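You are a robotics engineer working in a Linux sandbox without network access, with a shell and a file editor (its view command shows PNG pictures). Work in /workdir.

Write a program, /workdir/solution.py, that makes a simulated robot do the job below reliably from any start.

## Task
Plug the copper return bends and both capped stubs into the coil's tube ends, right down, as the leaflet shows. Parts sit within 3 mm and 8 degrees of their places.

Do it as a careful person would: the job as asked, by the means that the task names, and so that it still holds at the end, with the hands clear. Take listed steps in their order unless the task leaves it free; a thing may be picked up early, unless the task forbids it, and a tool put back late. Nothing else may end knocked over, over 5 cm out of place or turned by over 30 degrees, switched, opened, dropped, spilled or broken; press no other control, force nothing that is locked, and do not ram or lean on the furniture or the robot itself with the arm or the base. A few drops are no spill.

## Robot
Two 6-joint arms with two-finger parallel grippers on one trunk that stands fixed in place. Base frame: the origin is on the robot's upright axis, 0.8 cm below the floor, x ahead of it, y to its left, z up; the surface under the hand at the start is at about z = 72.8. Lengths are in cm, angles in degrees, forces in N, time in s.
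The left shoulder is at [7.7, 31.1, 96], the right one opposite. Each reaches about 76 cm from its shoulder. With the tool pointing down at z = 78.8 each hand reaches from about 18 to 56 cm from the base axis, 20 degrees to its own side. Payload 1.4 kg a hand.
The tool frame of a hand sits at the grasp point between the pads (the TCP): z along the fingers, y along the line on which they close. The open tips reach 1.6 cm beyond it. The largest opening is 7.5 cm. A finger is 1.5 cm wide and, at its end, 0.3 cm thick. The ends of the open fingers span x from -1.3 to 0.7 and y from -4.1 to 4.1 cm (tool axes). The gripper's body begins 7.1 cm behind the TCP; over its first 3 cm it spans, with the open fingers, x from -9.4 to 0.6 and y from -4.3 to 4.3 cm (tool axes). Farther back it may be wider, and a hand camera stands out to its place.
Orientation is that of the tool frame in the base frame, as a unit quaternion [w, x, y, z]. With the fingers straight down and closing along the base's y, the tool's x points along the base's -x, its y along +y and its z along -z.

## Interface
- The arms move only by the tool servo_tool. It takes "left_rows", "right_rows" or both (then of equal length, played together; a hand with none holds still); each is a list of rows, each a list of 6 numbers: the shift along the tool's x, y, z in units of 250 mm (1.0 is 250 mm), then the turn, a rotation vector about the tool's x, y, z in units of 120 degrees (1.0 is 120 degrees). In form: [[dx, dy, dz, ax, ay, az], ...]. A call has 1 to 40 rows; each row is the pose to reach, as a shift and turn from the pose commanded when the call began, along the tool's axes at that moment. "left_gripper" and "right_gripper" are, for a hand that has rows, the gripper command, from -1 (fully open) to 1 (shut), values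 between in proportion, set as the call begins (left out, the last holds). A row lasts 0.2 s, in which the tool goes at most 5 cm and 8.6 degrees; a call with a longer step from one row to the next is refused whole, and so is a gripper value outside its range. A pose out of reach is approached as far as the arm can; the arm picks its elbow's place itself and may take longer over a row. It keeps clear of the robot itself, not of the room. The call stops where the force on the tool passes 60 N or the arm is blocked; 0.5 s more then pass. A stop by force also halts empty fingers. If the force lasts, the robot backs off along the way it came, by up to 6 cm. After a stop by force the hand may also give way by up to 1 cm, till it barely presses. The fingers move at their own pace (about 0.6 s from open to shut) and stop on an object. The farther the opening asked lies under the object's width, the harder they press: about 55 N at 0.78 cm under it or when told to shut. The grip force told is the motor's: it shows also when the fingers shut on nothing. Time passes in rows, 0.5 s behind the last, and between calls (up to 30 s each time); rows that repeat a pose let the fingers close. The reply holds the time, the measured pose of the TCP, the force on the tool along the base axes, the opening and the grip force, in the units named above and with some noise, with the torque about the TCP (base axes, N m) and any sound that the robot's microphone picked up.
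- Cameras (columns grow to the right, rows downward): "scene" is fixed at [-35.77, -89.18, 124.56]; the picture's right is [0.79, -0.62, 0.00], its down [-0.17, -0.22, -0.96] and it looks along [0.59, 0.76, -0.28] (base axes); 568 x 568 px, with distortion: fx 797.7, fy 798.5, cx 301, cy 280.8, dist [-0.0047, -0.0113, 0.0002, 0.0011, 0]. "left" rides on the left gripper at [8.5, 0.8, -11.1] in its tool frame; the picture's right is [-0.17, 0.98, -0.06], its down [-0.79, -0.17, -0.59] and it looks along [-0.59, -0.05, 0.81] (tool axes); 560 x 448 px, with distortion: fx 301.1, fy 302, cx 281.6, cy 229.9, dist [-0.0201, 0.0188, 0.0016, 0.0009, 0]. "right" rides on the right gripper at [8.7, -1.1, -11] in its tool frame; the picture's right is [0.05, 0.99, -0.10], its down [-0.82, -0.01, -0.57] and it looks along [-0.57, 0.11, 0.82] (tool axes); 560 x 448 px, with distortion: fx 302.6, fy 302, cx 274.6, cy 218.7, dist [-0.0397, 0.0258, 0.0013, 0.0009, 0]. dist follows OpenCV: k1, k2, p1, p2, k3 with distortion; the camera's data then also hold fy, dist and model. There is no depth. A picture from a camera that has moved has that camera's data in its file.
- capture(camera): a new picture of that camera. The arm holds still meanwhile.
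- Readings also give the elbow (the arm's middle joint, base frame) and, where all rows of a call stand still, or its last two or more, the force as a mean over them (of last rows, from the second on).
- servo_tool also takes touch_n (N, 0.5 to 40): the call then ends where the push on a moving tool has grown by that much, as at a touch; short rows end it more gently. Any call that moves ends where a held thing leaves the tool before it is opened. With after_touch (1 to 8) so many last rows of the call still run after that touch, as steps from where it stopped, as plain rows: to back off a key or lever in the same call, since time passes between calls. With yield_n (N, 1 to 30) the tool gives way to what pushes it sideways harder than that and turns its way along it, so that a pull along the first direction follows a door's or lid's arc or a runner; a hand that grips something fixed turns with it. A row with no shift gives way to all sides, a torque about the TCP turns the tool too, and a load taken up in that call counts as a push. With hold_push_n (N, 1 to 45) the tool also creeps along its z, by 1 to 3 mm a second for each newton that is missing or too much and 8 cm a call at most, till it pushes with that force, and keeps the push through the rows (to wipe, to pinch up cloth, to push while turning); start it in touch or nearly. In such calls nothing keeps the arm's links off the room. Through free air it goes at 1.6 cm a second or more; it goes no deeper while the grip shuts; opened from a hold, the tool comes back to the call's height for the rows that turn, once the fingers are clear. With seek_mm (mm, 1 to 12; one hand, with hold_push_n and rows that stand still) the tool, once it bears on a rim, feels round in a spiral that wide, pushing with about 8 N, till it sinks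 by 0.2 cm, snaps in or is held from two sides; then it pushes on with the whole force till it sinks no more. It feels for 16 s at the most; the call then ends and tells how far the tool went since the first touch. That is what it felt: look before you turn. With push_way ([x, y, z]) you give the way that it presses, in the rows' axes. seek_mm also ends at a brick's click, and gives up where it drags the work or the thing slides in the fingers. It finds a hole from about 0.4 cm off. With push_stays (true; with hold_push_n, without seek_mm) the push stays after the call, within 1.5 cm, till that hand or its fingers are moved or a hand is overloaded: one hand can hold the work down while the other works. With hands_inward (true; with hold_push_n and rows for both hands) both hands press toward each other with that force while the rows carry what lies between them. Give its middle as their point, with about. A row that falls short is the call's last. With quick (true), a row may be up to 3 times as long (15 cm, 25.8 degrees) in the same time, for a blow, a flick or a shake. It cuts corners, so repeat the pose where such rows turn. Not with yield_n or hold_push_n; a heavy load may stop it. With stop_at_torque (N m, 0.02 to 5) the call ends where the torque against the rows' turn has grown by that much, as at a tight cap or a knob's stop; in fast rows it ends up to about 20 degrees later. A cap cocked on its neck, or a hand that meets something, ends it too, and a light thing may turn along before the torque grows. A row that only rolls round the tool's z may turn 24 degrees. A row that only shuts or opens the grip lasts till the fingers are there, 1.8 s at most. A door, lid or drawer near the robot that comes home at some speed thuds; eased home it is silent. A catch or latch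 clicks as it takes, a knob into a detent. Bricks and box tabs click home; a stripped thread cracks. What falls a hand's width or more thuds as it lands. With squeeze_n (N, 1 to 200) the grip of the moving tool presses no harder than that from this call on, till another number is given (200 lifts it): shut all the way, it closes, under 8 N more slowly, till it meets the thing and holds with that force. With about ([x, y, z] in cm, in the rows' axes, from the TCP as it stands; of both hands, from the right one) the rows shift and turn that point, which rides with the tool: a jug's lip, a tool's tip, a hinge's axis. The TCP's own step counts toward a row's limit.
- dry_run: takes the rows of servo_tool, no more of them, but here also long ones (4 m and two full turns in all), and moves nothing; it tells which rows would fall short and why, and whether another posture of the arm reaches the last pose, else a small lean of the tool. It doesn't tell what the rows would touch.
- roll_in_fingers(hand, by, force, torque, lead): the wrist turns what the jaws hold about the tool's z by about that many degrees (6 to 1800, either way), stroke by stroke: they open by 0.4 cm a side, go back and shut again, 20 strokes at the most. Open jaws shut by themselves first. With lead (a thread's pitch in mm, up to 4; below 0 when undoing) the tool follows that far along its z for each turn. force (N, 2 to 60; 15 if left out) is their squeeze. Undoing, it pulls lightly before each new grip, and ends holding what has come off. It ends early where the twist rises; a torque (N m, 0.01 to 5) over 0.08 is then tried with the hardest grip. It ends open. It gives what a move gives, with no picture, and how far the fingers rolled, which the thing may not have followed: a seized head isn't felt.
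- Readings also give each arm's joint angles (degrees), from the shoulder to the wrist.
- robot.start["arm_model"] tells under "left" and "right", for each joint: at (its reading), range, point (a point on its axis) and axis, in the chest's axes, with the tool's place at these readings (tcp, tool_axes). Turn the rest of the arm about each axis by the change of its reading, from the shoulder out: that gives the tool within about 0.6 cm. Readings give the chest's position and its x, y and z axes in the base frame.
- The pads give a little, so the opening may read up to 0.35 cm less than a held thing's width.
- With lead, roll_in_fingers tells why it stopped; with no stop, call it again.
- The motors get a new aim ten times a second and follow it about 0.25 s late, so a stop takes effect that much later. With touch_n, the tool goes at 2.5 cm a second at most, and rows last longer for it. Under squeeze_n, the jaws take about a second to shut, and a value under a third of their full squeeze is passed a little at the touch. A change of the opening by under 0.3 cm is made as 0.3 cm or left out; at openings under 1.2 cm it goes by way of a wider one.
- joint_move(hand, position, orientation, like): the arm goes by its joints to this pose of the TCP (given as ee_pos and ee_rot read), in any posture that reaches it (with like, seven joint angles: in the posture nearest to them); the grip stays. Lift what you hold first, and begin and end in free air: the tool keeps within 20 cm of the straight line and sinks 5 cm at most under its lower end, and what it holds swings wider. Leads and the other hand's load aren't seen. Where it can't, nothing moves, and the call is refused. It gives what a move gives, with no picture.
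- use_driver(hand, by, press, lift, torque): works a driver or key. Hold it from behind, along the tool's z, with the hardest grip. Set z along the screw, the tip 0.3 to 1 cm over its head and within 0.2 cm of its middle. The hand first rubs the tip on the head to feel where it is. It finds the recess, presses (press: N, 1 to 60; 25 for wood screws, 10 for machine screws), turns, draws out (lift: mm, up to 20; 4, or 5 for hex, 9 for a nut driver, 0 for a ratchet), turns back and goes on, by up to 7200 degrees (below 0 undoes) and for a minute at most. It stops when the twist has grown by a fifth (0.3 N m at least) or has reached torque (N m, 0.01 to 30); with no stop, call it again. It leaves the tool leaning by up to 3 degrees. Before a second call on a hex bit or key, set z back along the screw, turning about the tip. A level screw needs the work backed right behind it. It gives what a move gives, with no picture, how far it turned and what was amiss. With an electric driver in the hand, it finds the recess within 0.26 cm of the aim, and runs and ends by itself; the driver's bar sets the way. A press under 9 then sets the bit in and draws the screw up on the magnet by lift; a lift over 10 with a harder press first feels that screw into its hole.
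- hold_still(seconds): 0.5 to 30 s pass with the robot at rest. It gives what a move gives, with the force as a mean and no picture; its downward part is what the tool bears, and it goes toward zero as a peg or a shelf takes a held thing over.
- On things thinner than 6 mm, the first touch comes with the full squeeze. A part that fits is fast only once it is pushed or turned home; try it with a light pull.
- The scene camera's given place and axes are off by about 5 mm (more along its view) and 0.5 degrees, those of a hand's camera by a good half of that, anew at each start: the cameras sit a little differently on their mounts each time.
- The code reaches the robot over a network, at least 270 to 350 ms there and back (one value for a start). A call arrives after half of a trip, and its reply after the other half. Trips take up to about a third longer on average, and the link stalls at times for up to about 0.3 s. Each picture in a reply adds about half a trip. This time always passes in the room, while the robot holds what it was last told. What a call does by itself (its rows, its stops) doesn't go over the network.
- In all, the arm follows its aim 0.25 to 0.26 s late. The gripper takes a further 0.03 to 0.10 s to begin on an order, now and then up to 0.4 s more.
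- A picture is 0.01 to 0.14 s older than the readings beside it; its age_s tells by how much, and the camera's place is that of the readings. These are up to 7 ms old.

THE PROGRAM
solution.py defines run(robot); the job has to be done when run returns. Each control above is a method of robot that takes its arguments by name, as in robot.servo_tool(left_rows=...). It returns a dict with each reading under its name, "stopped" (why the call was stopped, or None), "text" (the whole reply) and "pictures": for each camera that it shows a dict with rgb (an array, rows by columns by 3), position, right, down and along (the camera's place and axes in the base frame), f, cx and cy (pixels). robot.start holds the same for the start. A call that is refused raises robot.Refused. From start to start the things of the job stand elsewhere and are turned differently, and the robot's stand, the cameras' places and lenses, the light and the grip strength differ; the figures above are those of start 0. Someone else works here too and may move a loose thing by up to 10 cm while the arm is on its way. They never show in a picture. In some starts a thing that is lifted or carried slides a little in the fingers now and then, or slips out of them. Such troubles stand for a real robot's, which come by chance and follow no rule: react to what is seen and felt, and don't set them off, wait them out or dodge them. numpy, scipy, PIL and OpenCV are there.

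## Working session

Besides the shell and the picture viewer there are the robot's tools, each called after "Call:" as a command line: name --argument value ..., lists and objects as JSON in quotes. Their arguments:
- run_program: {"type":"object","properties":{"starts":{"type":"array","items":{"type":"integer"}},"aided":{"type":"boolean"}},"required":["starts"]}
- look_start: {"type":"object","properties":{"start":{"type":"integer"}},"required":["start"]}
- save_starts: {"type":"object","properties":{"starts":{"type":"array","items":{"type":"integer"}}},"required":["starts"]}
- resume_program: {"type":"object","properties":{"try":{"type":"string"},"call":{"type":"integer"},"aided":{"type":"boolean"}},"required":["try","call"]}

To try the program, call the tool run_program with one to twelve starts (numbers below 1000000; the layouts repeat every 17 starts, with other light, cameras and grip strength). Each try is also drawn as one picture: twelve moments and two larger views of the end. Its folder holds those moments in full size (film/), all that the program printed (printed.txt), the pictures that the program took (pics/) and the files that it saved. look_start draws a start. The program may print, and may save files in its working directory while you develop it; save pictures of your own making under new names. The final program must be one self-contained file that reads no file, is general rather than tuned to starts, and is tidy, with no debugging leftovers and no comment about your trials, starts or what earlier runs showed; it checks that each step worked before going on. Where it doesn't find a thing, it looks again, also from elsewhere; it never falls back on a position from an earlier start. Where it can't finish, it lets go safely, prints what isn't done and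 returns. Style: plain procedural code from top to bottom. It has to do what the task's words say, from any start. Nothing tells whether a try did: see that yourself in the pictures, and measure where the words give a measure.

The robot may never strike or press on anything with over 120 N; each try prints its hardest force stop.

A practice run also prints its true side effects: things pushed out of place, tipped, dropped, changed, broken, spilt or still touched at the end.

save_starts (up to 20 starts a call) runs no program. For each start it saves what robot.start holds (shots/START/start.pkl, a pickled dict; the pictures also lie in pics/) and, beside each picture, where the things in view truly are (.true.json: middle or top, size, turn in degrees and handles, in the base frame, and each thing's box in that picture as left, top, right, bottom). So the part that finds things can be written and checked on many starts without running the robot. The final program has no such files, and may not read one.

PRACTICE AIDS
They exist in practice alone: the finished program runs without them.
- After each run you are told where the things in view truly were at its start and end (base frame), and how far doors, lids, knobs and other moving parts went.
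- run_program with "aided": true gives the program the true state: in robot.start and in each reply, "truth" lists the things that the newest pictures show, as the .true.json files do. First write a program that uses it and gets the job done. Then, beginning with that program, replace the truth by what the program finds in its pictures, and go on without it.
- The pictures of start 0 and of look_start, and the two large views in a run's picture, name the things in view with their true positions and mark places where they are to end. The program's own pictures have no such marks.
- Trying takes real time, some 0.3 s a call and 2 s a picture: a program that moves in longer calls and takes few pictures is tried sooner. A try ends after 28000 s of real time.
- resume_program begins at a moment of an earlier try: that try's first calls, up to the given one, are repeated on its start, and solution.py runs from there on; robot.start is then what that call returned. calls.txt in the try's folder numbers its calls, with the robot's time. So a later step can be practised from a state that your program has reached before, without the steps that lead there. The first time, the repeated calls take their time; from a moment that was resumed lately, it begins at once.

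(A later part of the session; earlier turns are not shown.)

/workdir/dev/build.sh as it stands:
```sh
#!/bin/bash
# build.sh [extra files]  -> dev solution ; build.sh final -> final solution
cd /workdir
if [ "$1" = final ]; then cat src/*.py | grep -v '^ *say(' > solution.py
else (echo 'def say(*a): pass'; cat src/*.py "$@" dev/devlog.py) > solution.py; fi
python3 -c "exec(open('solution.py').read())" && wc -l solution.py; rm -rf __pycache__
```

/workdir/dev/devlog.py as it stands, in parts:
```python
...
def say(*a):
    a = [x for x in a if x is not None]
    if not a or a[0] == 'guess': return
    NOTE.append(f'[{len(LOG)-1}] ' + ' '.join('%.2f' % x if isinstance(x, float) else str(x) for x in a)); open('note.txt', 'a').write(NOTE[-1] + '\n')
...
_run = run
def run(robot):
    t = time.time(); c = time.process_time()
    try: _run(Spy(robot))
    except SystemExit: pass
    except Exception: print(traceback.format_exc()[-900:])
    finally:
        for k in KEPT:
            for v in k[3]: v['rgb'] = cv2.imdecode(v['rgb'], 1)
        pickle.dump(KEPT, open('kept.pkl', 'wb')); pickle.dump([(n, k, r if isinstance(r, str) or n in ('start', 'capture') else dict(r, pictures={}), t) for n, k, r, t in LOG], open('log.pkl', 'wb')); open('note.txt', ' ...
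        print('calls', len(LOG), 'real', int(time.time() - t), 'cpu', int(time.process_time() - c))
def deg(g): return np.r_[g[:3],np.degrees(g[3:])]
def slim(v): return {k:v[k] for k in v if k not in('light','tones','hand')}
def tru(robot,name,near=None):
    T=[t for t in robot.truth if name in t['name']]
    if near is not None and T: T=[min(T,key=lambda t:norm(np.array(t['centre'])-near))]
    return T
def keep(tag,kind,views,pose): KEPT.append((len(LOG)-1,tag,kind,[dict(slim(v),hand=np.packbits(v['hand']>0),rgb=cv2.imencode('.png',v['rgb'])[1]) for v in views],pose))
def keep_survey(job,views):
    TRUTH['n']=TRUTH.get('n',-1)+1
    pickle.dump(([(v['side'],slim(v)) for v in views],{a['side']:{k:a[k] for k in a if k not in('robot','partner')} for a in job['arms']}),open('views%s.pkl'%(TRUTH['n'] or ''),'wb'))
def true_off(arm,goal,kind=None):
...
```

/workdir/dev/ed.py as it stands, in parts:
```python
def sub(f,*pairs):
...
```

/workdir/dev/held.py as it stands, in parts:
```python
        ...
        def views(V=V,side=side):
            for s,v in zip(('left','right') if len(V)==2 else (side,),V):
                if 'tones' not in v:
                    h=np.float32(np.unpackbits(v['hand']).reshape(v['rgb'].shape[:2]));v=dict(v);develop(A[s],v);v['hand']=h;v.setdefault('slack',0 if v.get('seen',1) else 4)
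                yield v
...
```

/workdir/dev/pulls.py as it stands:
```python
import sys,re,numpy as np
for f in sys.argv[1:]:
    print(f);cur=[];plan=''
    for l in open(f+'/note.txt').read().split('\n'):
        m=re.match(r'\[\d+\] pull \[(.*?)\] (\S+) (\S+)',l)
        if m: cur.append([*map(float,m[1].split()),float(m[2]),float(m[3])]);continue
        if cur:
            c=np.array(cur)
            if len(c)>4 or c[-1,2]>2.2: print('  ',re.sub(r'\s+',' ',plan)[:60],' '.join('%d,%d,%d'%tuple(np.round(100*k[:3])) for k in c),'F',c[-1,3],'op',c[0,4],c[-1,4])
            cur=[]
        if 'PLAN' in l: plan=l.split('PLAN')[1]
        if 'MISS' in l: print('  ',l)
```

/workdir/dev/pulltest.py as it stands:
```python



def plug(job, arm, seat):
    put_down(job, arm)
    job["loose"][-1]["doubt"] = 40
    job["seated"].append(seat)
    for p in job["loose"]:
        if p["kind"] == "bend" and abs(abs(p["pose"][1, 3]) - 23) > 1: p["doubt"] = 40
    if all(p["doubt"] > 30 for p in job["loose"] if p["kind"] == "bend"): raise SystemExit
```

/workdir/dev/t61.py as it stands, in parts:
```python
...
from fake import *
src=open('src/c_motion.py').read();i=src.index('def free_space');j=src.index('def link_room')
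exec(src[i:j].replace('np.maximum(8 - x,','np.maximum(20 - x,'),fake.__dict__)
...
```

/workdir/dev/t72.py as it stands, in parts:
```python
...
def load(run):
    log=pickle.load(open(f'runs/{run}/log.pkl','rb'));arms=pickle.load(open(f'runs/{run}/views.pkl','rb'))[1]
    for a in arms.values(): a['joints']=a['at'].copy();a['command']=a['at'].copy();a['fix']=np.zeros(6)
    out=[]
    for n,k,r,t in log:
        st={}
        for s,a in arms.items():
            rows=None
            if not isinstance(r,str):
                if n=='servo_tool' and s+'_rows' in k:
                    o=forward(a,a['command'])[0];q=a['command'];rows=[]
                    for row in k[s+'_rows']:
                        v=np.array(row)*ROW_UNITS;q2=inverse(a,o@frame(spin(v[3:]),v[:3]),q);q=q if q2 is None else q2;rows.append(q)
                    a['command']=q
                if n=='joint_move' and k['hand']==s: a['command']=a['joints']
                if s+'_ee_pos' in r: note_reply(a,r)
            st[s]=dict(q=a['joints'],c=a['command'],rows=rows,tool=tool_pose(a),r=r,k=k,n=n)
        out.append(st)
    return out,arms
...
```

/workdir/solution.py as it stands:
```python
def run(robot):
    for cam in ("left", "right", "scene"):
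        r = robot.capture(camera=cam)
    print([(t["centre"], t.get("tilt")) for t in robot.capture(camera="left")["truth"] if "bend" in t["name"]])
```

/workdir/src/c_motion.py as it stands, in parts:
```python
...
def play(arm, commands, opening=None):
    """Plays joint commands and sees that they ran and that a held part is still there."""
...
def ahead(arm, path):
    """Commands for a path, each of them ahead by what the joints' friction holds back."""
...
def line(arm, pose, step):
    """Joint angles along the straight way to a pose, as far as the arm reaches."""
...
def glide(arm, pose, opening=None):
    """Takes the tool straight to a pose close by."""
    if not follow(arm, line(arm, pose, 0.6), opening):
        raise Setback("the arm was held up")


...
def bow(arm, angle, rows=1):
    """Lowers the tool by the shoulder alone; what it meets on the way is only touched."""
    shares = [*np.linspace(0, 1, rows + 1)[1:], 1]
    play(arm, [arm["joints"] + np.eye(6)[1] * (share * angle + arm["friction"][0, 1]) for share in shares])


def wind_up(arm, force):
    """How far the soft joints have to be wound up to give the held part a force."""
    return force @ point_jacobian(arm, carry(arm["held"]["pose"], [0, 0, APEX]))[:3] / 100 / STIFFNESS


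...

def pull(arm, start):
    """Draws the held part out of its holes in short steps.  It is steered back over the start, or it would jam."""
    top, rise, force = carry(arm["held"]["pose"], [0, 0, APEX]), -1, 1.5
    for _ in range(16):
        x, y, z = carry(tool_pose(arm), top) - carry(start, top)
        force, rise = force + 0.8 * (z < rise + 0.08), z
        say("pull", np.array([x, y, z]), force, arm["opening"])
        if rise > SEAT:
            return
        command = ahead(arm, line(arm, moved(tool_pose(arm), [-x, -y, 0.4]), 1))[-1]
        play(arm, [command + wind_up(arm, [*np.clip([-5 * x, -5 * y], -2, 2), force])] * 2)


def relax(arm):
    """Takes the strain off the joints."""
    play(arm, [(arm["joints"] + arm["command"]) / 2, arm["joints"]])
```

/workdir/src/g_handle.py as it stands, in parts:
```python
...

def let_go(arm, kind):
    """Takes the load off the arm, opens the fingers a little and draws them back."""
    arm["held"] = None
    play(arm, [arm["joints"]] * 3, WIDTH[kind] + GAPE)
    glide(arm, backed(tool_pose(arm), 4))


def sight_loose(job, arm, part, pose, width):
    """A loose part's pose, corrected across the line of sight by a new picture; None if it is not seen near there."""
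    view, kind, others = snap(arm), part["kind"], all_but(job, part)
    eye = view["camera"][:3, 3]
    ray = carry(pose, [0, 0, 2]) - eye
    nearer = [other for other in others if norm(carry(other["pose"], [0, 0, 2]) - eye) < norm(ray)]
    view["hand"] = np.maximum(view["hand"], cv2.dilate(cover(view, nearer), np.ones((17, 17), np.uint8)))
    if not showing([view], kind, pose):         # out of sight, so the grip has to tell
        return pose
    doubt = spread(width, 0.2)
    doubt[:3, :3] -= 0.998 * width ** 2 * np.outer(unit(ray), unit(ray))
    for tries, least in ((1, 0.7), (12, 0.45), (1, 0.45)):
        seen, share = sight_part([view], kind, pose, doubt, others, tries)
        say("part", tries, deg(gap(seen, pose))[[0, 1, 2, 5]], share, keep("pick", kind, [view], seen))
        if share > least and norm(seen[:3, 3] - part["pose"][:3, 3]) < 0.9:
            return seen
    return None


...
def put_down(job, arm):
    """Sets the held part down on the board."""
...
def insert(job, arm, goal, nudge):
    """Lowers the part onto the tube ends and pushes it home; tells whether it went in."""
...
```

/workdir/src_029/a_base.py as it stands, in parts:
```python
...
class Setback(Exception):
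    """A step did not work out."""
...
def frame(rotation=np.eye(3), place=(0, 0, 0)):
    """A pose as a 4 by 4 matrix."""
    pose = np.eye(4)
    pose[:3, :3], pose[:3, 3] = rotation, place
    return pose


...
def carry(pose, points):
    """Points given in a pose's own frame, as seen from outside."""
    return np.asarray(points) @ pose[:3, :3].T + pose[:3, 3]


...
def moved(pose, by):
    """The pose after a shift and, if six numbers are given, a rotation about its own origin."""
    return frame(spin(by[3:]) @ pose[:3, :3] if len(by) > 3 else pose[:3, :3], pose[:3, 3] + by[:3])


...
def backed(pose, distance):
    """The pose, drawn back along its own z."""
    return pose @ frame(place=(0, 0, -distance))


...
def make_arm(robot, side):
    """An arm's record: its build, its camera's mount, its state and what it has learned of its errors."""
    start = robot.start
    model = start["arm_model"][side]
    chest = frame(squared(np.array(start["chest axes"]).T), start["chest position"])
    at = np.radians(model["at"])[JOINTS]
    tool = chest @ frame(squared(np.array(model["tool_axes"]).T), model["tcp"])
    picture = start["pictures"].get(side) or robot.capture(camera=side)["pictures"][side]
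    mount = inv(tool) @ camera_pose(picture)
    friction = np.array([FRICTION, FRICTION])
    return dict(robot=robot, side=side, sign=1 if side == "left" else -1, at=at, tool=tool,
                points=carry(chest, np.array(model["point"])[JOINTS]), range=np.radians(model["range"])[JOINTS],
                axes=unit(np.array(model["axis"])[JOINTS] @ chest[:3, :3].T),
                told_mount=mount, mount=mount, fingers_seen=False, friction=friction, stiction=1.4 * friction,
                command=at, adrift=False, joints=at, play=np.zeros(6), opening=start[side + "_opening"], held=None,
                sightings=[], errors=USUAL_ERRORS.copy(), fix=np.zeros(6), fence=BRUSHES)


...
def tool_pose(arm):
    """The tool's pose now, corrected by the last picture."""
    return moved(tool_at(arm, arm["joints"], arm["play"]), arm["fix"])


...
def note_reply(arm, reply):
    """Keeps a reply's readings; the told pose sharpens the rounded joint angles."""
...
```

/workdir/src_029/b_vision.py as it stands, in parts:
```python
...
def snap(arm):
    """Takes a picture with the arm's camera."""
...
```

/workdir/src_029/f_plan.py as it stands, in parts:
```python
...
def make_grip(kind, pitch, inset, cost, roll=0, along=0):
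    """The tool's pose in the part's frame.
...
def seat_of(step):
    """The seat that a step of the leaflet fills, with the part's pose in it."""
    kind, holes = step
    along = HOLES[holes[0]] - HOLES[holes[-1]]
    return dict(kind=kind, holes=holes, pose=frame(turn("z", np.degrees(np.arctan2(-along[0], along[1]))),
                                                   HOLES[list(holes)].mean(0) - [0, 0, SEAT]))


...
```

```bash
cd /workdir && cat > /tmp/e3.py <<'EOF'
import sys; sys.path.insert(0,'dev')
from ed import sub
sub('c_motion.py',
(('def pull(arm, start):','def relax('),'''def pull(arm, start):
    """Draws the held part out of its holes in short steps; where it cocks and stalls, it is pressed upright again."""
    top, height, force = carry(arm["held"]["pose"], [0, 0, APEX]), -1, 1.5
    for _ in range(16):
        x, y, z = carry(tool_pose(arm), top) - carry(start, top)
        stalled, force, height = z < height + 0.15, force + 0.8 * (z < height + 0.08), z
        say("pull", np.array([x, y, z]), force, arm["opening"])
        if height > SEAT:
            return
        command = ahead(arm, line(arm, moved(tool_pose(arm), [-x, -y, 0.4]), 1))[-1]
        righting = np.clip([-x, -y], -0.3, 0.3) * (5 if stalled else 1)
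        play(arm, [command + wind_up(arm, [*righting, force])] * 2)


'''))
sub('g_handle.py',(('def let_go(arm, kind):','def sight_loose('),'''def let_go(arm, kind):
    """Takes the load off the arm, opens the fingers a little, draws them back and feels that no bend came along."""
    held, arm["held"] = arm["held"] or {}, None
    play(arm, [arm["joints"]] * 3, WIDTH[kind] + GAPE)
    if held.get("wedged"):              # the finger within the arc has to be pressed down out of it
        bow(arm, 3 * TOUCH)
        relax(arm)
    glide(arm, backed(tool_pose(arm), 4))
    if held.get("kind") == "bend":
        play(arm, [arm["command"]] * 4, 0)
        if arm["opening"] > 0.7:
            arm["held"] = dict(held, wedged=True)
            raise Setback("a bend stuck to a finger")
        play(arm, [arm["command"]] * 3, WIDTH[kind] + GAPE)


'''))
EOF
python3 /tmp/e3.py && dev/build.sh dev/pulltest.py
```

```text
1968 solution.py
```

Call:
run_program --starts '[128,73,101,43]'

```text
start 128: the program ran to its end; ended at 504 s after 215 calls; force stops 0; side effects: none; picture: runs/035_start128/film.png
truly, at the start (base frame, cm): return bend middle [44.6, 8.5, 74.1], turned 91.0 degrees; return bend middle [52.9, 20.4, 74.1], turned 84.0 degrees; return bend middle [57.6, 19.9, 74.1], turned 84.0 degrees; return bend middle [62.3, 19.4, 74.1], turned 84.0 degrees; return bend middle [48.0, -25.8, 74.1], turned 84.0 degrees; return bend middle [52.1, -32.2, 73.7], turned -52.0 degrees; return bend middle [57.4, -26.8, 74.1], turned 84.0 degrees; yellow capped inlet stub middle [41.4, -21.4, 75.7], turned 25.0 degrees; blue capped outlet stub middle [40.5, -31.9, 74.9], turned 112.0 degrees
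truly, at the end (base frame, cm): return bend middle [44.6, 8.5, 74.1], turned 91.0 degrees; return bend middle [49.0, 3.0, 74.1], turned 97.0 degrees; return bend middle [49.9, 12.6, 74.1], turned 85.0 degrees; return bend middle [48.3, -4.3, 74.1], turned 97.0 degrees; return bend middle [46.7, -17.6, 74.1], turned 72.0 degrees; return bend middle [47.3, -11.1, 74.1], turned 33.0 degrees; yellow capped inlet stub middle [41.4, -21.4, 75.7], turned 25.0 degrees; blue capped outlet stub middle [40.5, -31.9, 74.9], turned 112.0 degrees; coil job board middle [52.8, -2.9, 72.3], turned -96.0 degrees; evaporator coil middle [57.5, -3.4, 78.5], turned -96.0 degrees; coil leaflet middle [72.7, -18.6, 84.6], turned -96.0 degrees; long nose pliers handle middle [84.0, -9.2, 72.4], turned to -0.0 degrees (shut 0.0, open 35.0); long nose pliers middle [86.3, -11.5, 72.2], turned -93.0 degrees
truly, parts that move: long nose pliers handle turns from 0 (shut) to 35 (open) degrees: -0 at the start, -0 to -0 on the way, -0 at the end
calls 216 real 592 cpu 88

start 73: the program ran to its end; ended at 415 s after 173 calls; force stops 0; side effects: none; picture: runs/035_start73/film.png
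truly, at the start (base frame, cm): return bend middle [41.4, 30.1, 74.2], turned 75.0 degrees; return bend middle [45.3, 29.8, 74.2], turned -59.0 degrees; return bend middle [51.5, 39.0, 74.2], turned 94.0 degrees; return bend middle [56.2, 39.3, 74.2], turned 94.0 degrees; return bend middle [51.6, -15.1, 73.4], turned -84.0 degrees; return bend middle [55.1, -7.2, 74.2], turned 94.0 degrees; return bend middle [61.0, -14.4, 73.4], turned 137.0 degrees; yellow capped inlet stub middle [43.2, -6.7, 75.9], turned -177.0 degrees; blue capped outlet stub middle [43.6, -12.8, 75.9], turned -17.0 degrees; evaporator coil middle [55.6, 16.0, 78.6], turned -86.0 degrees; coil job board middle [50.9, 15.7, 72.5], turned -86.0 degrees
truly, at the end (base frame, cm): return bend middle [41.5, 30.1, 74.2], turned 75.0 degrees; return bend middle [46.4, 14.3, 74.2], turned -96.0 degrees; return bend middle [46.0, 29.4, 74.2], turned 69.0 degrees; return bend middle [44.1, 20.3, 72.9], turned 88.0 degrees; return bend middle [51.6, -15.1, 73.4], turned -84.0 degrees; return bend middle [47.8, 1.3, 74.2], turned 81.0 degrees; return bend middle [61.0, -14.4, 73.4], turned 137.0 degrees; yellow capped inlet stub middle [43.2, -6.7, 75.9], turned -177.0 degrees; blue capped outlet stub middle [43.6, -12.8, 75.9], turned -17.0 degrees; coil job board middle [50.9, 15.7, 72.5], turned -86.0 degrees; evaporator coil middle [55.7, 16.0, 78.6], turned -86.0 degrees; paint brush middle [64.7, 43.4, 72.4], turned -85.0 degrees; wire brush middle [74.0, 42.6, 73.5], turned -75.0 degrees; coil leaflet middle [73.4, 3.9, 84.8], turned -86.0 degrees; nut driver middle [80.4, 49.5, 72.9], turned -59.0 degrees
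truly, parts that move: degreaser spray trigger turns from 0 (shut) to 20 (open) degrees: -0 at the start, -0 to -0 on the way, -0 at the end; long nose pliers handle turns from 0 (shut) to 35 (open) degrees: 0 at the start, 0 to 0 on the way, 0 at the end
calls 174 real 505 cpu 85

start 101: the program ran to its end; ended at 511 s after 224 calls; force stops 0; side effects: the hand isn't clear of coil inlet; picture: runs/035_start101/film.png
truly, at the start (base frame, cm): return bend middle [42.5, 8.1, 73.8], turned 114.0 degrees; return bend middle [50.4, 20.4, 73.8], turned 84.0 degrees; return bend middle [55.1, 19.9, 73.8], turned 84.0 degrees; return bend middle [45.4, -26.1, 73.8], turned 84.0 degrees; return bend middle [52.5, -34.3, 72.9], turned 176.0 degrees; return bend middle [54.9, -27.1, 73.8], turned 84.0 degrees; yellow capped inlet stub middle [41.9, -18.6, 75.4], turned 43.0 degrees; blue capped outlet stub middle [38.2, -23.0, 75.4], turned 20.0 degrees
truly, at the end (base frame, cm): return bend middle [42.5, -10.3, 72.5], turned 96.0 degrees; return bend middle [44.3, 6.9, 73.8], turned 72.0 degrees; return bend middle [41.0, -2.4, 72.5], turned 106.0 degrees; return bend middle [46.3, 12.6, 72.5], turned 84.0 degrees; return bend middle [46.7, 0.3, 73.8], turned 71.0 degrees; return bend middle [52.5, -34.3, 72.9], turned 176.0 degrees; return bend middle [44.9, -14.7, 73.8], turned 0.0 degrees; yellow capped inlet stub middle [41.9, -18.6, 75.4], turned 43.0 degrees; blue capped outlet stub middle [38.2, -23.0, 75.4], turned 20.0 degrees; coil job board middle [50.3, -3.1, 72.0], turned -96.0 degrees; evaporator coil middle [55.1, -3.6, 78.3], turned -96.0 degrees; coil leaflet middle [70.2, -18.8, 84.3], turned -96.0 degrees;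 long nose pliers handle middle [84.7, -13.2, 71.8], turned to -0.0 degrees (shut 0.0, open 35.0); paint brush middle [68.6, 21.7, 71.9], turned -91.0 degrees
truly, parts that move: degreaser spray trigger turns from 0 (shut) to 20 (open) degrees: -0 at the start, -0 to -0 on the way, -0 at the end; long nose pliers handle turns from 0 (shut) to 35 (open) degrees: -0 at the start, -0 to -0 on the way, -0 at the end; bench scale tare button slides from 0 (shut) to 2 (open) mm: -0 at the start, -0 to -0 on the way, -0 at the end
calls 225 real 640 cpu 95

start 43: the program ran to its end; ended at 496 s after 216 calls; force stops 0; side effects: none; picture: runs/035_start43/film.png
truly, at the start (base frame, cm): return bend middle [44.6, 8.5, 74.1], turned 91.0 degrees; return bend middle [52.9, 20.4, 74.1], turned 84.0 degrees; return bend middle [57.6, 19.9, 74.1], turned 84.0 degrees; return bend middle [62.3, 19.4, 74.1], turned 84.0 degrees; return bend middle [48.0, -25.8, 74.1], turned 84.0 degrees; return bend middle [52.2, -32.3, 73.7], turned -52.0 degrees; return bend middle [57.4, -26.8, 74.1], turned 84.0 degrees; yellow capped inlet stub middle [41.4, -21.4, 75.7], turned 25.0 degrees; blue capped outlet stub middle [40.5, -31.9, 74.9], turned 112.0 degrees; evaporator coil middle [57.5, -3.4, 78.5], turned -96.0 degrees; coil job board middle [52.8, -2.9, 72.3], turned -96.0 degrees
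truly, at the end (base frame, cm): return bend middle [44.6, 8.5, 74.1], turned 91.0 degrees; return bend middle [47.9, -5.9, 74.1], turned 95.0 degrees; return bend middle [49.9, 12.5, 74.1], turned 83.0 degrees; return bend middle [48.7, 0.5, 74.1], turned 107.0 degrees; return bend middle [47.7, -12.9, 74.1], turned 61.0 degrees; return bend middle [52.2, -32.3, 73.7], turned -52.0 degrees; return bend middle [46.3, -18.3, 74.1], turned 8.0 degrees; yellow capped inlet stub middle [41.4, -21.4, 75.7], turned 25.0 degrees; blue capped outlet stub middle [40.5, -31.9, 74.9], turned 112.0 degrees; coil job board middle [52.8, -2.9, 72.3], turned -96.0 degrees; evaporator coil middle [57.5, -3.4, 78.5], turned -96.0 degrees; coil leaflet middle [72.7, -18.6, 84.6], turned -96.0 degrees; long nose pliers handle middle [83.9, -9.2, 72.4], turned to -0.0 degrees (shut 0.0, open 35.0); long nose pliers middle [86.3, -11.5, 72.2], turned -93.0 degrees; sponge middle [64.9, -51.8, 73.0]; paint brush middle [71.5, 22.0, 72.2], turned -88.0 degrees
truly, parts that move: long nose pliers handle turns from 0 (shut) to 35 (open) degrees: -0 at the start, -0 to -0 on the way, -0 at the end; degreaser spray trigger turns from 0 (shut) to 20 (open) degrees: -0 at the start, -0 to -0 on the way, -0 at the end
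calls 217 real 598 cpu 99
```

```bash
cd /workdir && python3 dev/pulls.py runs/035_*; cat dev/mkresume.py; cat dev/resume.py | cut -c1-200 | head -30
```

```text
runs/035_start101
    0 bend left [ 2. 23. -12.] 1.00 (24, 27, 0, 1.2) 1.28 1.03 0,-1,0 -2,-2,7 -2,1,20 0,1,30 -2,1,44 -1,-1,56 -3,0,66 0,1,77 -2,0,86 -1,0,99 26,0,148 F 2.3 op 1.14 1.12
    1 bend right [-14. 10. -12.] 1.00 (-24, 27, 0, 1.2) 41.34 0 1,0,0 7,6,21 14,16,54 21,25,94 16,18,136 F 1.5 op 1.12 1.04
    3 bend left [ -7. 23. -12.] 1.00 (24, 12, 0, 1.3) 1.17 1.17 0,1,0 4,1,27 5,0,57 7,0,97 26,-3,164 F 1.5 op 1.14 1.14
    4 bend left [ -2. 23. -13.] 1.00 (24, 27, 0, 1.2) 1.28 1.18 -5,0,-2 -18,1,17 -37,2,30 -39,2,46 -71,3,54 -62,1,72 76,1,198 F 2.3 op 1.14 1.01
runs/035_start128
    1 bend right [ 2. -23. -12.] 1.00 (-24, 27, 0, 1.2) 1.24 1. 0,0,0 4,-1,20 7,-1,53 5,0,79 25,1,139 F 1.5 op 1.18 1.18
    4 bend left [ 3. 23. -12.] 1.00 (24, 27, 0, 1.2) 1.40 1.36 0,1,0 3,3,11 2,0,36 -2,0,55 4,1,90 27,1,154 F 1.5 op 1.18 1.18
runs/035_start43
    0 bend left [ -2. 23. -12.] 1.00 (36, 12, 0, 1.2) 1.32 1.18 0,1,0 2,0,4 4,1,23 7,0,48 16,0,107 42,-5,195 F 2.3 op 1.2 1.2
    1 bend right [ 2. -23. -12.] 1.00 (-24, 27, 0, 1.2) 1.24 1. 1,0,0 9,-3,19 12,-4,42 12,-3,65 2,-3,70 23,0,128 F 2.3 op 1.2 1.18
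    4 bend left [ 2. 23. -12.] 1.00 (24, 27, 0, 1.2) 1.40 1.37 0,1,0 2,0,41 3,1,78 9,2,109 28,1,189 F 1.5 op 1.2 1.2
runs/035_start73
    0 bend left [ 2. 23. -12.] 1.00 (-24, -18, 0, 1.9) 1.05 1.7 -9,1,-4 -7,3,22 -4,3,49 -5,3,55 -1,4,86 13,8,129 F 2.3 op 1.26 1.26
    2 bend left [ -2. -23. -13.] 1.00 (36, 12, 0, 1.2) 1.74 1.0 3,-1,2 4,0,3 10,-6,32 12,-7,62 12,-7,76 15,-7,117 F 2.3 op 1.14 1.14
# mkresume.py RUN -> dev/resume.py : lets a dev build begin in mid-try
import sys,json
P={s:{k:json.load(open(f'runs/{sys.argv[1]}/pics/000_{s}.json'))[k] for k in('position','right','down','along')} for s in('left','right')}
open('dev/resume.py','w').write(f'''

_make_arm = make_arm
def make_arm(robot, side):
    robot.start["pictures"] = {P}
    arm = _make_arm(robot, side)
    note_reply(arm, robot.start)
    anchor(arm)
    return arm
''')


_make_arm = make_arm
def make_arm(robot, side):
    robot.start["pictures"] = {'left': {'position': [19.34, 44.58, 110.36], 'right': [0.1382, 0.9889, 0.0534], 'down': [0.7785, -0.1418, 0.6114], 'along': [0.6122, -0.043, -0.7895]}, 'right': {'positi
    arm = _make_arm(robot, side)
    note_reply(arm, robot.start)
    anchor(arm)
    return arm
```

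```bash
cd /workdir && python3 - <<'EOF'
import json,pickle,numpy as np
run='033_start128'
P={s:{k:json.load(open(f'runs/{run}/pics/000_{s}.json'))[k] for k in('position','right','down','along')} for s in('left','right')}
A=pickle.load(open(f'runs/{run}/views.pkl','rb'))[1]
S={s:{k:np.array(A[s][k]).tolist() for k in ('errors','mount','at','tool','points','axes','told_mount')} for s in A}
open('dev/wedge.py','w').write(f'''

def run(robot):
    robot.start["pictures"] = {P}
    arms = [make_arm(robot, s) for s in ("left", "right")]
    for a, b in zip(arms, arms[::-1]):
        a.update({{k: np.array(v) for k, v in {S}[a["side"]].items()}}, partner=b)
        note_reply(a, robot.start); a["command"] = a["joints"]
    job = dict(arms=arms, loose=[dict(kind="bend", pose=frame(place=(-14, 11, BOARD)), doubt=0)], seated=[], seats=[seat_of(step) for step in STEPS])
    arm = arms[0]
    arm["held"] = dict(kind="bend", pose=inv(make_grip("bend", 12, 1.2, 0, 36)["pose"]))
    for i in range(4):
        try:
            put_down(job, arm) if i else let_go(arm, "bend")
        except Setback as e:
            print(i, e, arm["opening"])
        snap(arm)
        print([(t["centre"], t.get("tilt")) for t in robot.truth if "bend" in t["name"]][:4])
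        if not arm["held"]: break
''')
EOF
dev/build.sh dev/wedge.py
```

```text
1977 solution.py
```

Call:
resume_program --try "033_start128" --call 95 --aided true

```text
start 128: the program ran to its end; ended at 279 s after 15 calls; force stops 0; side effects: the hand isn't clear of bend; picture: runs/036_start128/film.png
truly, at the start (base frame, cm): return bend middle [44.6, 8.5, 74.1], turned 91.0 degrees; return bend middle [52.9, 20.4, 74.1], turned 84.0 degrees; return bend middle [57.6, 19.9, 74.1], turned 84.0 degrees; return bend middle [62.3, 19.4, 74.1], turned 84.0 degrees; return bend middle [48.0, -25.8, 74.1], turned 84.0 degrees; return bend middle [52.1, -32.2, 73.7], turned -52.0 degrees; return bend middle [57.4, -26.8, 74.1], turned 84.0 degrees; yellow capped inlet stub middle [41.4, -21.4, 75.7], turned 25.0 degrees; blue capped outlet stub middle [40.5, -31.9, 74.9], turned 112.0 degrees
truly, at the end (base frame, cm): return bend middle [44.6, 8.5, 74.1], turned 91.0 degrees; return bend middle [52.9, 20.4, 74.1], turned 84.0 degrees; return bend middle [49.3, 6.2, 74.1], turned 97.0 degrees; return bend middle [62.3, 19.4, 74.1], turned 84.0 degrees; return bend middle [48.0, -25.8, 74.1], turned 84.0 degrees; return bend middle [52.1, -32.2, 73.7], turned -52.0 degrees; return bend middle [57.4, -26.8, 74.1], turned 84.0 degrees; yellow capped inlet stub middle [41.4, -21.4, 75.7], turned 25.0 degrees; blue capped outlet stub middle [40.5, -31.9, 74.9], turned 112.0 degrees; coil job board middle [52.8, -2.9, 72.3], turned -96.0 degrees; evaporator coil middle [57.5, -3.4, 78.5], turned -96.0 degrees; paint brush middle [71.5, 22.0, 72.2], turned -88.0 degrees; wire brush middle [80.6, 17.3, 73.5], turned -96.0 degrees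; coil leaflet middle [72.7, -18.6, 84.6], turned -96.0 degrees; long nose pliers handle middle [84.0, -9.2, 72.4], turned to -0.0 degrees (shut 0.0, open 35.0); long nose pliers middle [86.3, -11.5, 72.2], turned -93.0 degrees
truly, parts that move: long nose pliers handle turns from 0 (shut) to 35 (open) degrees: -0 at the start, -0 to -0 on the way, -0 at the end
0 a bend stuck to a finger 1.21
[([44.6, 8.5, 74.1], 0), ([52.9, 20.4, 74.1], 0), ([48.0, 13.4, 76.9], 2), ([62.3, 19.4, 74.1], 0)]
[([44.6, 8.5, 74.1], 0), ([52.9, 20.4, 74.1], 0), ([49.3, 6.2, 74.1], 0), ([62.3, 19.4, 74.1], 0)]
calls 16 real 47 cpu 8
```

```bash
cd /workdir && sed -i 's/^    anchor(arm)$/    arm["command"] = arm["joints"]/' dev/mkresume.py && dev/build.sh && rm -rf runs/03[235]_*/pics runs/03[235]_*/kept.pkl
```

```text
1958 solution.py
```

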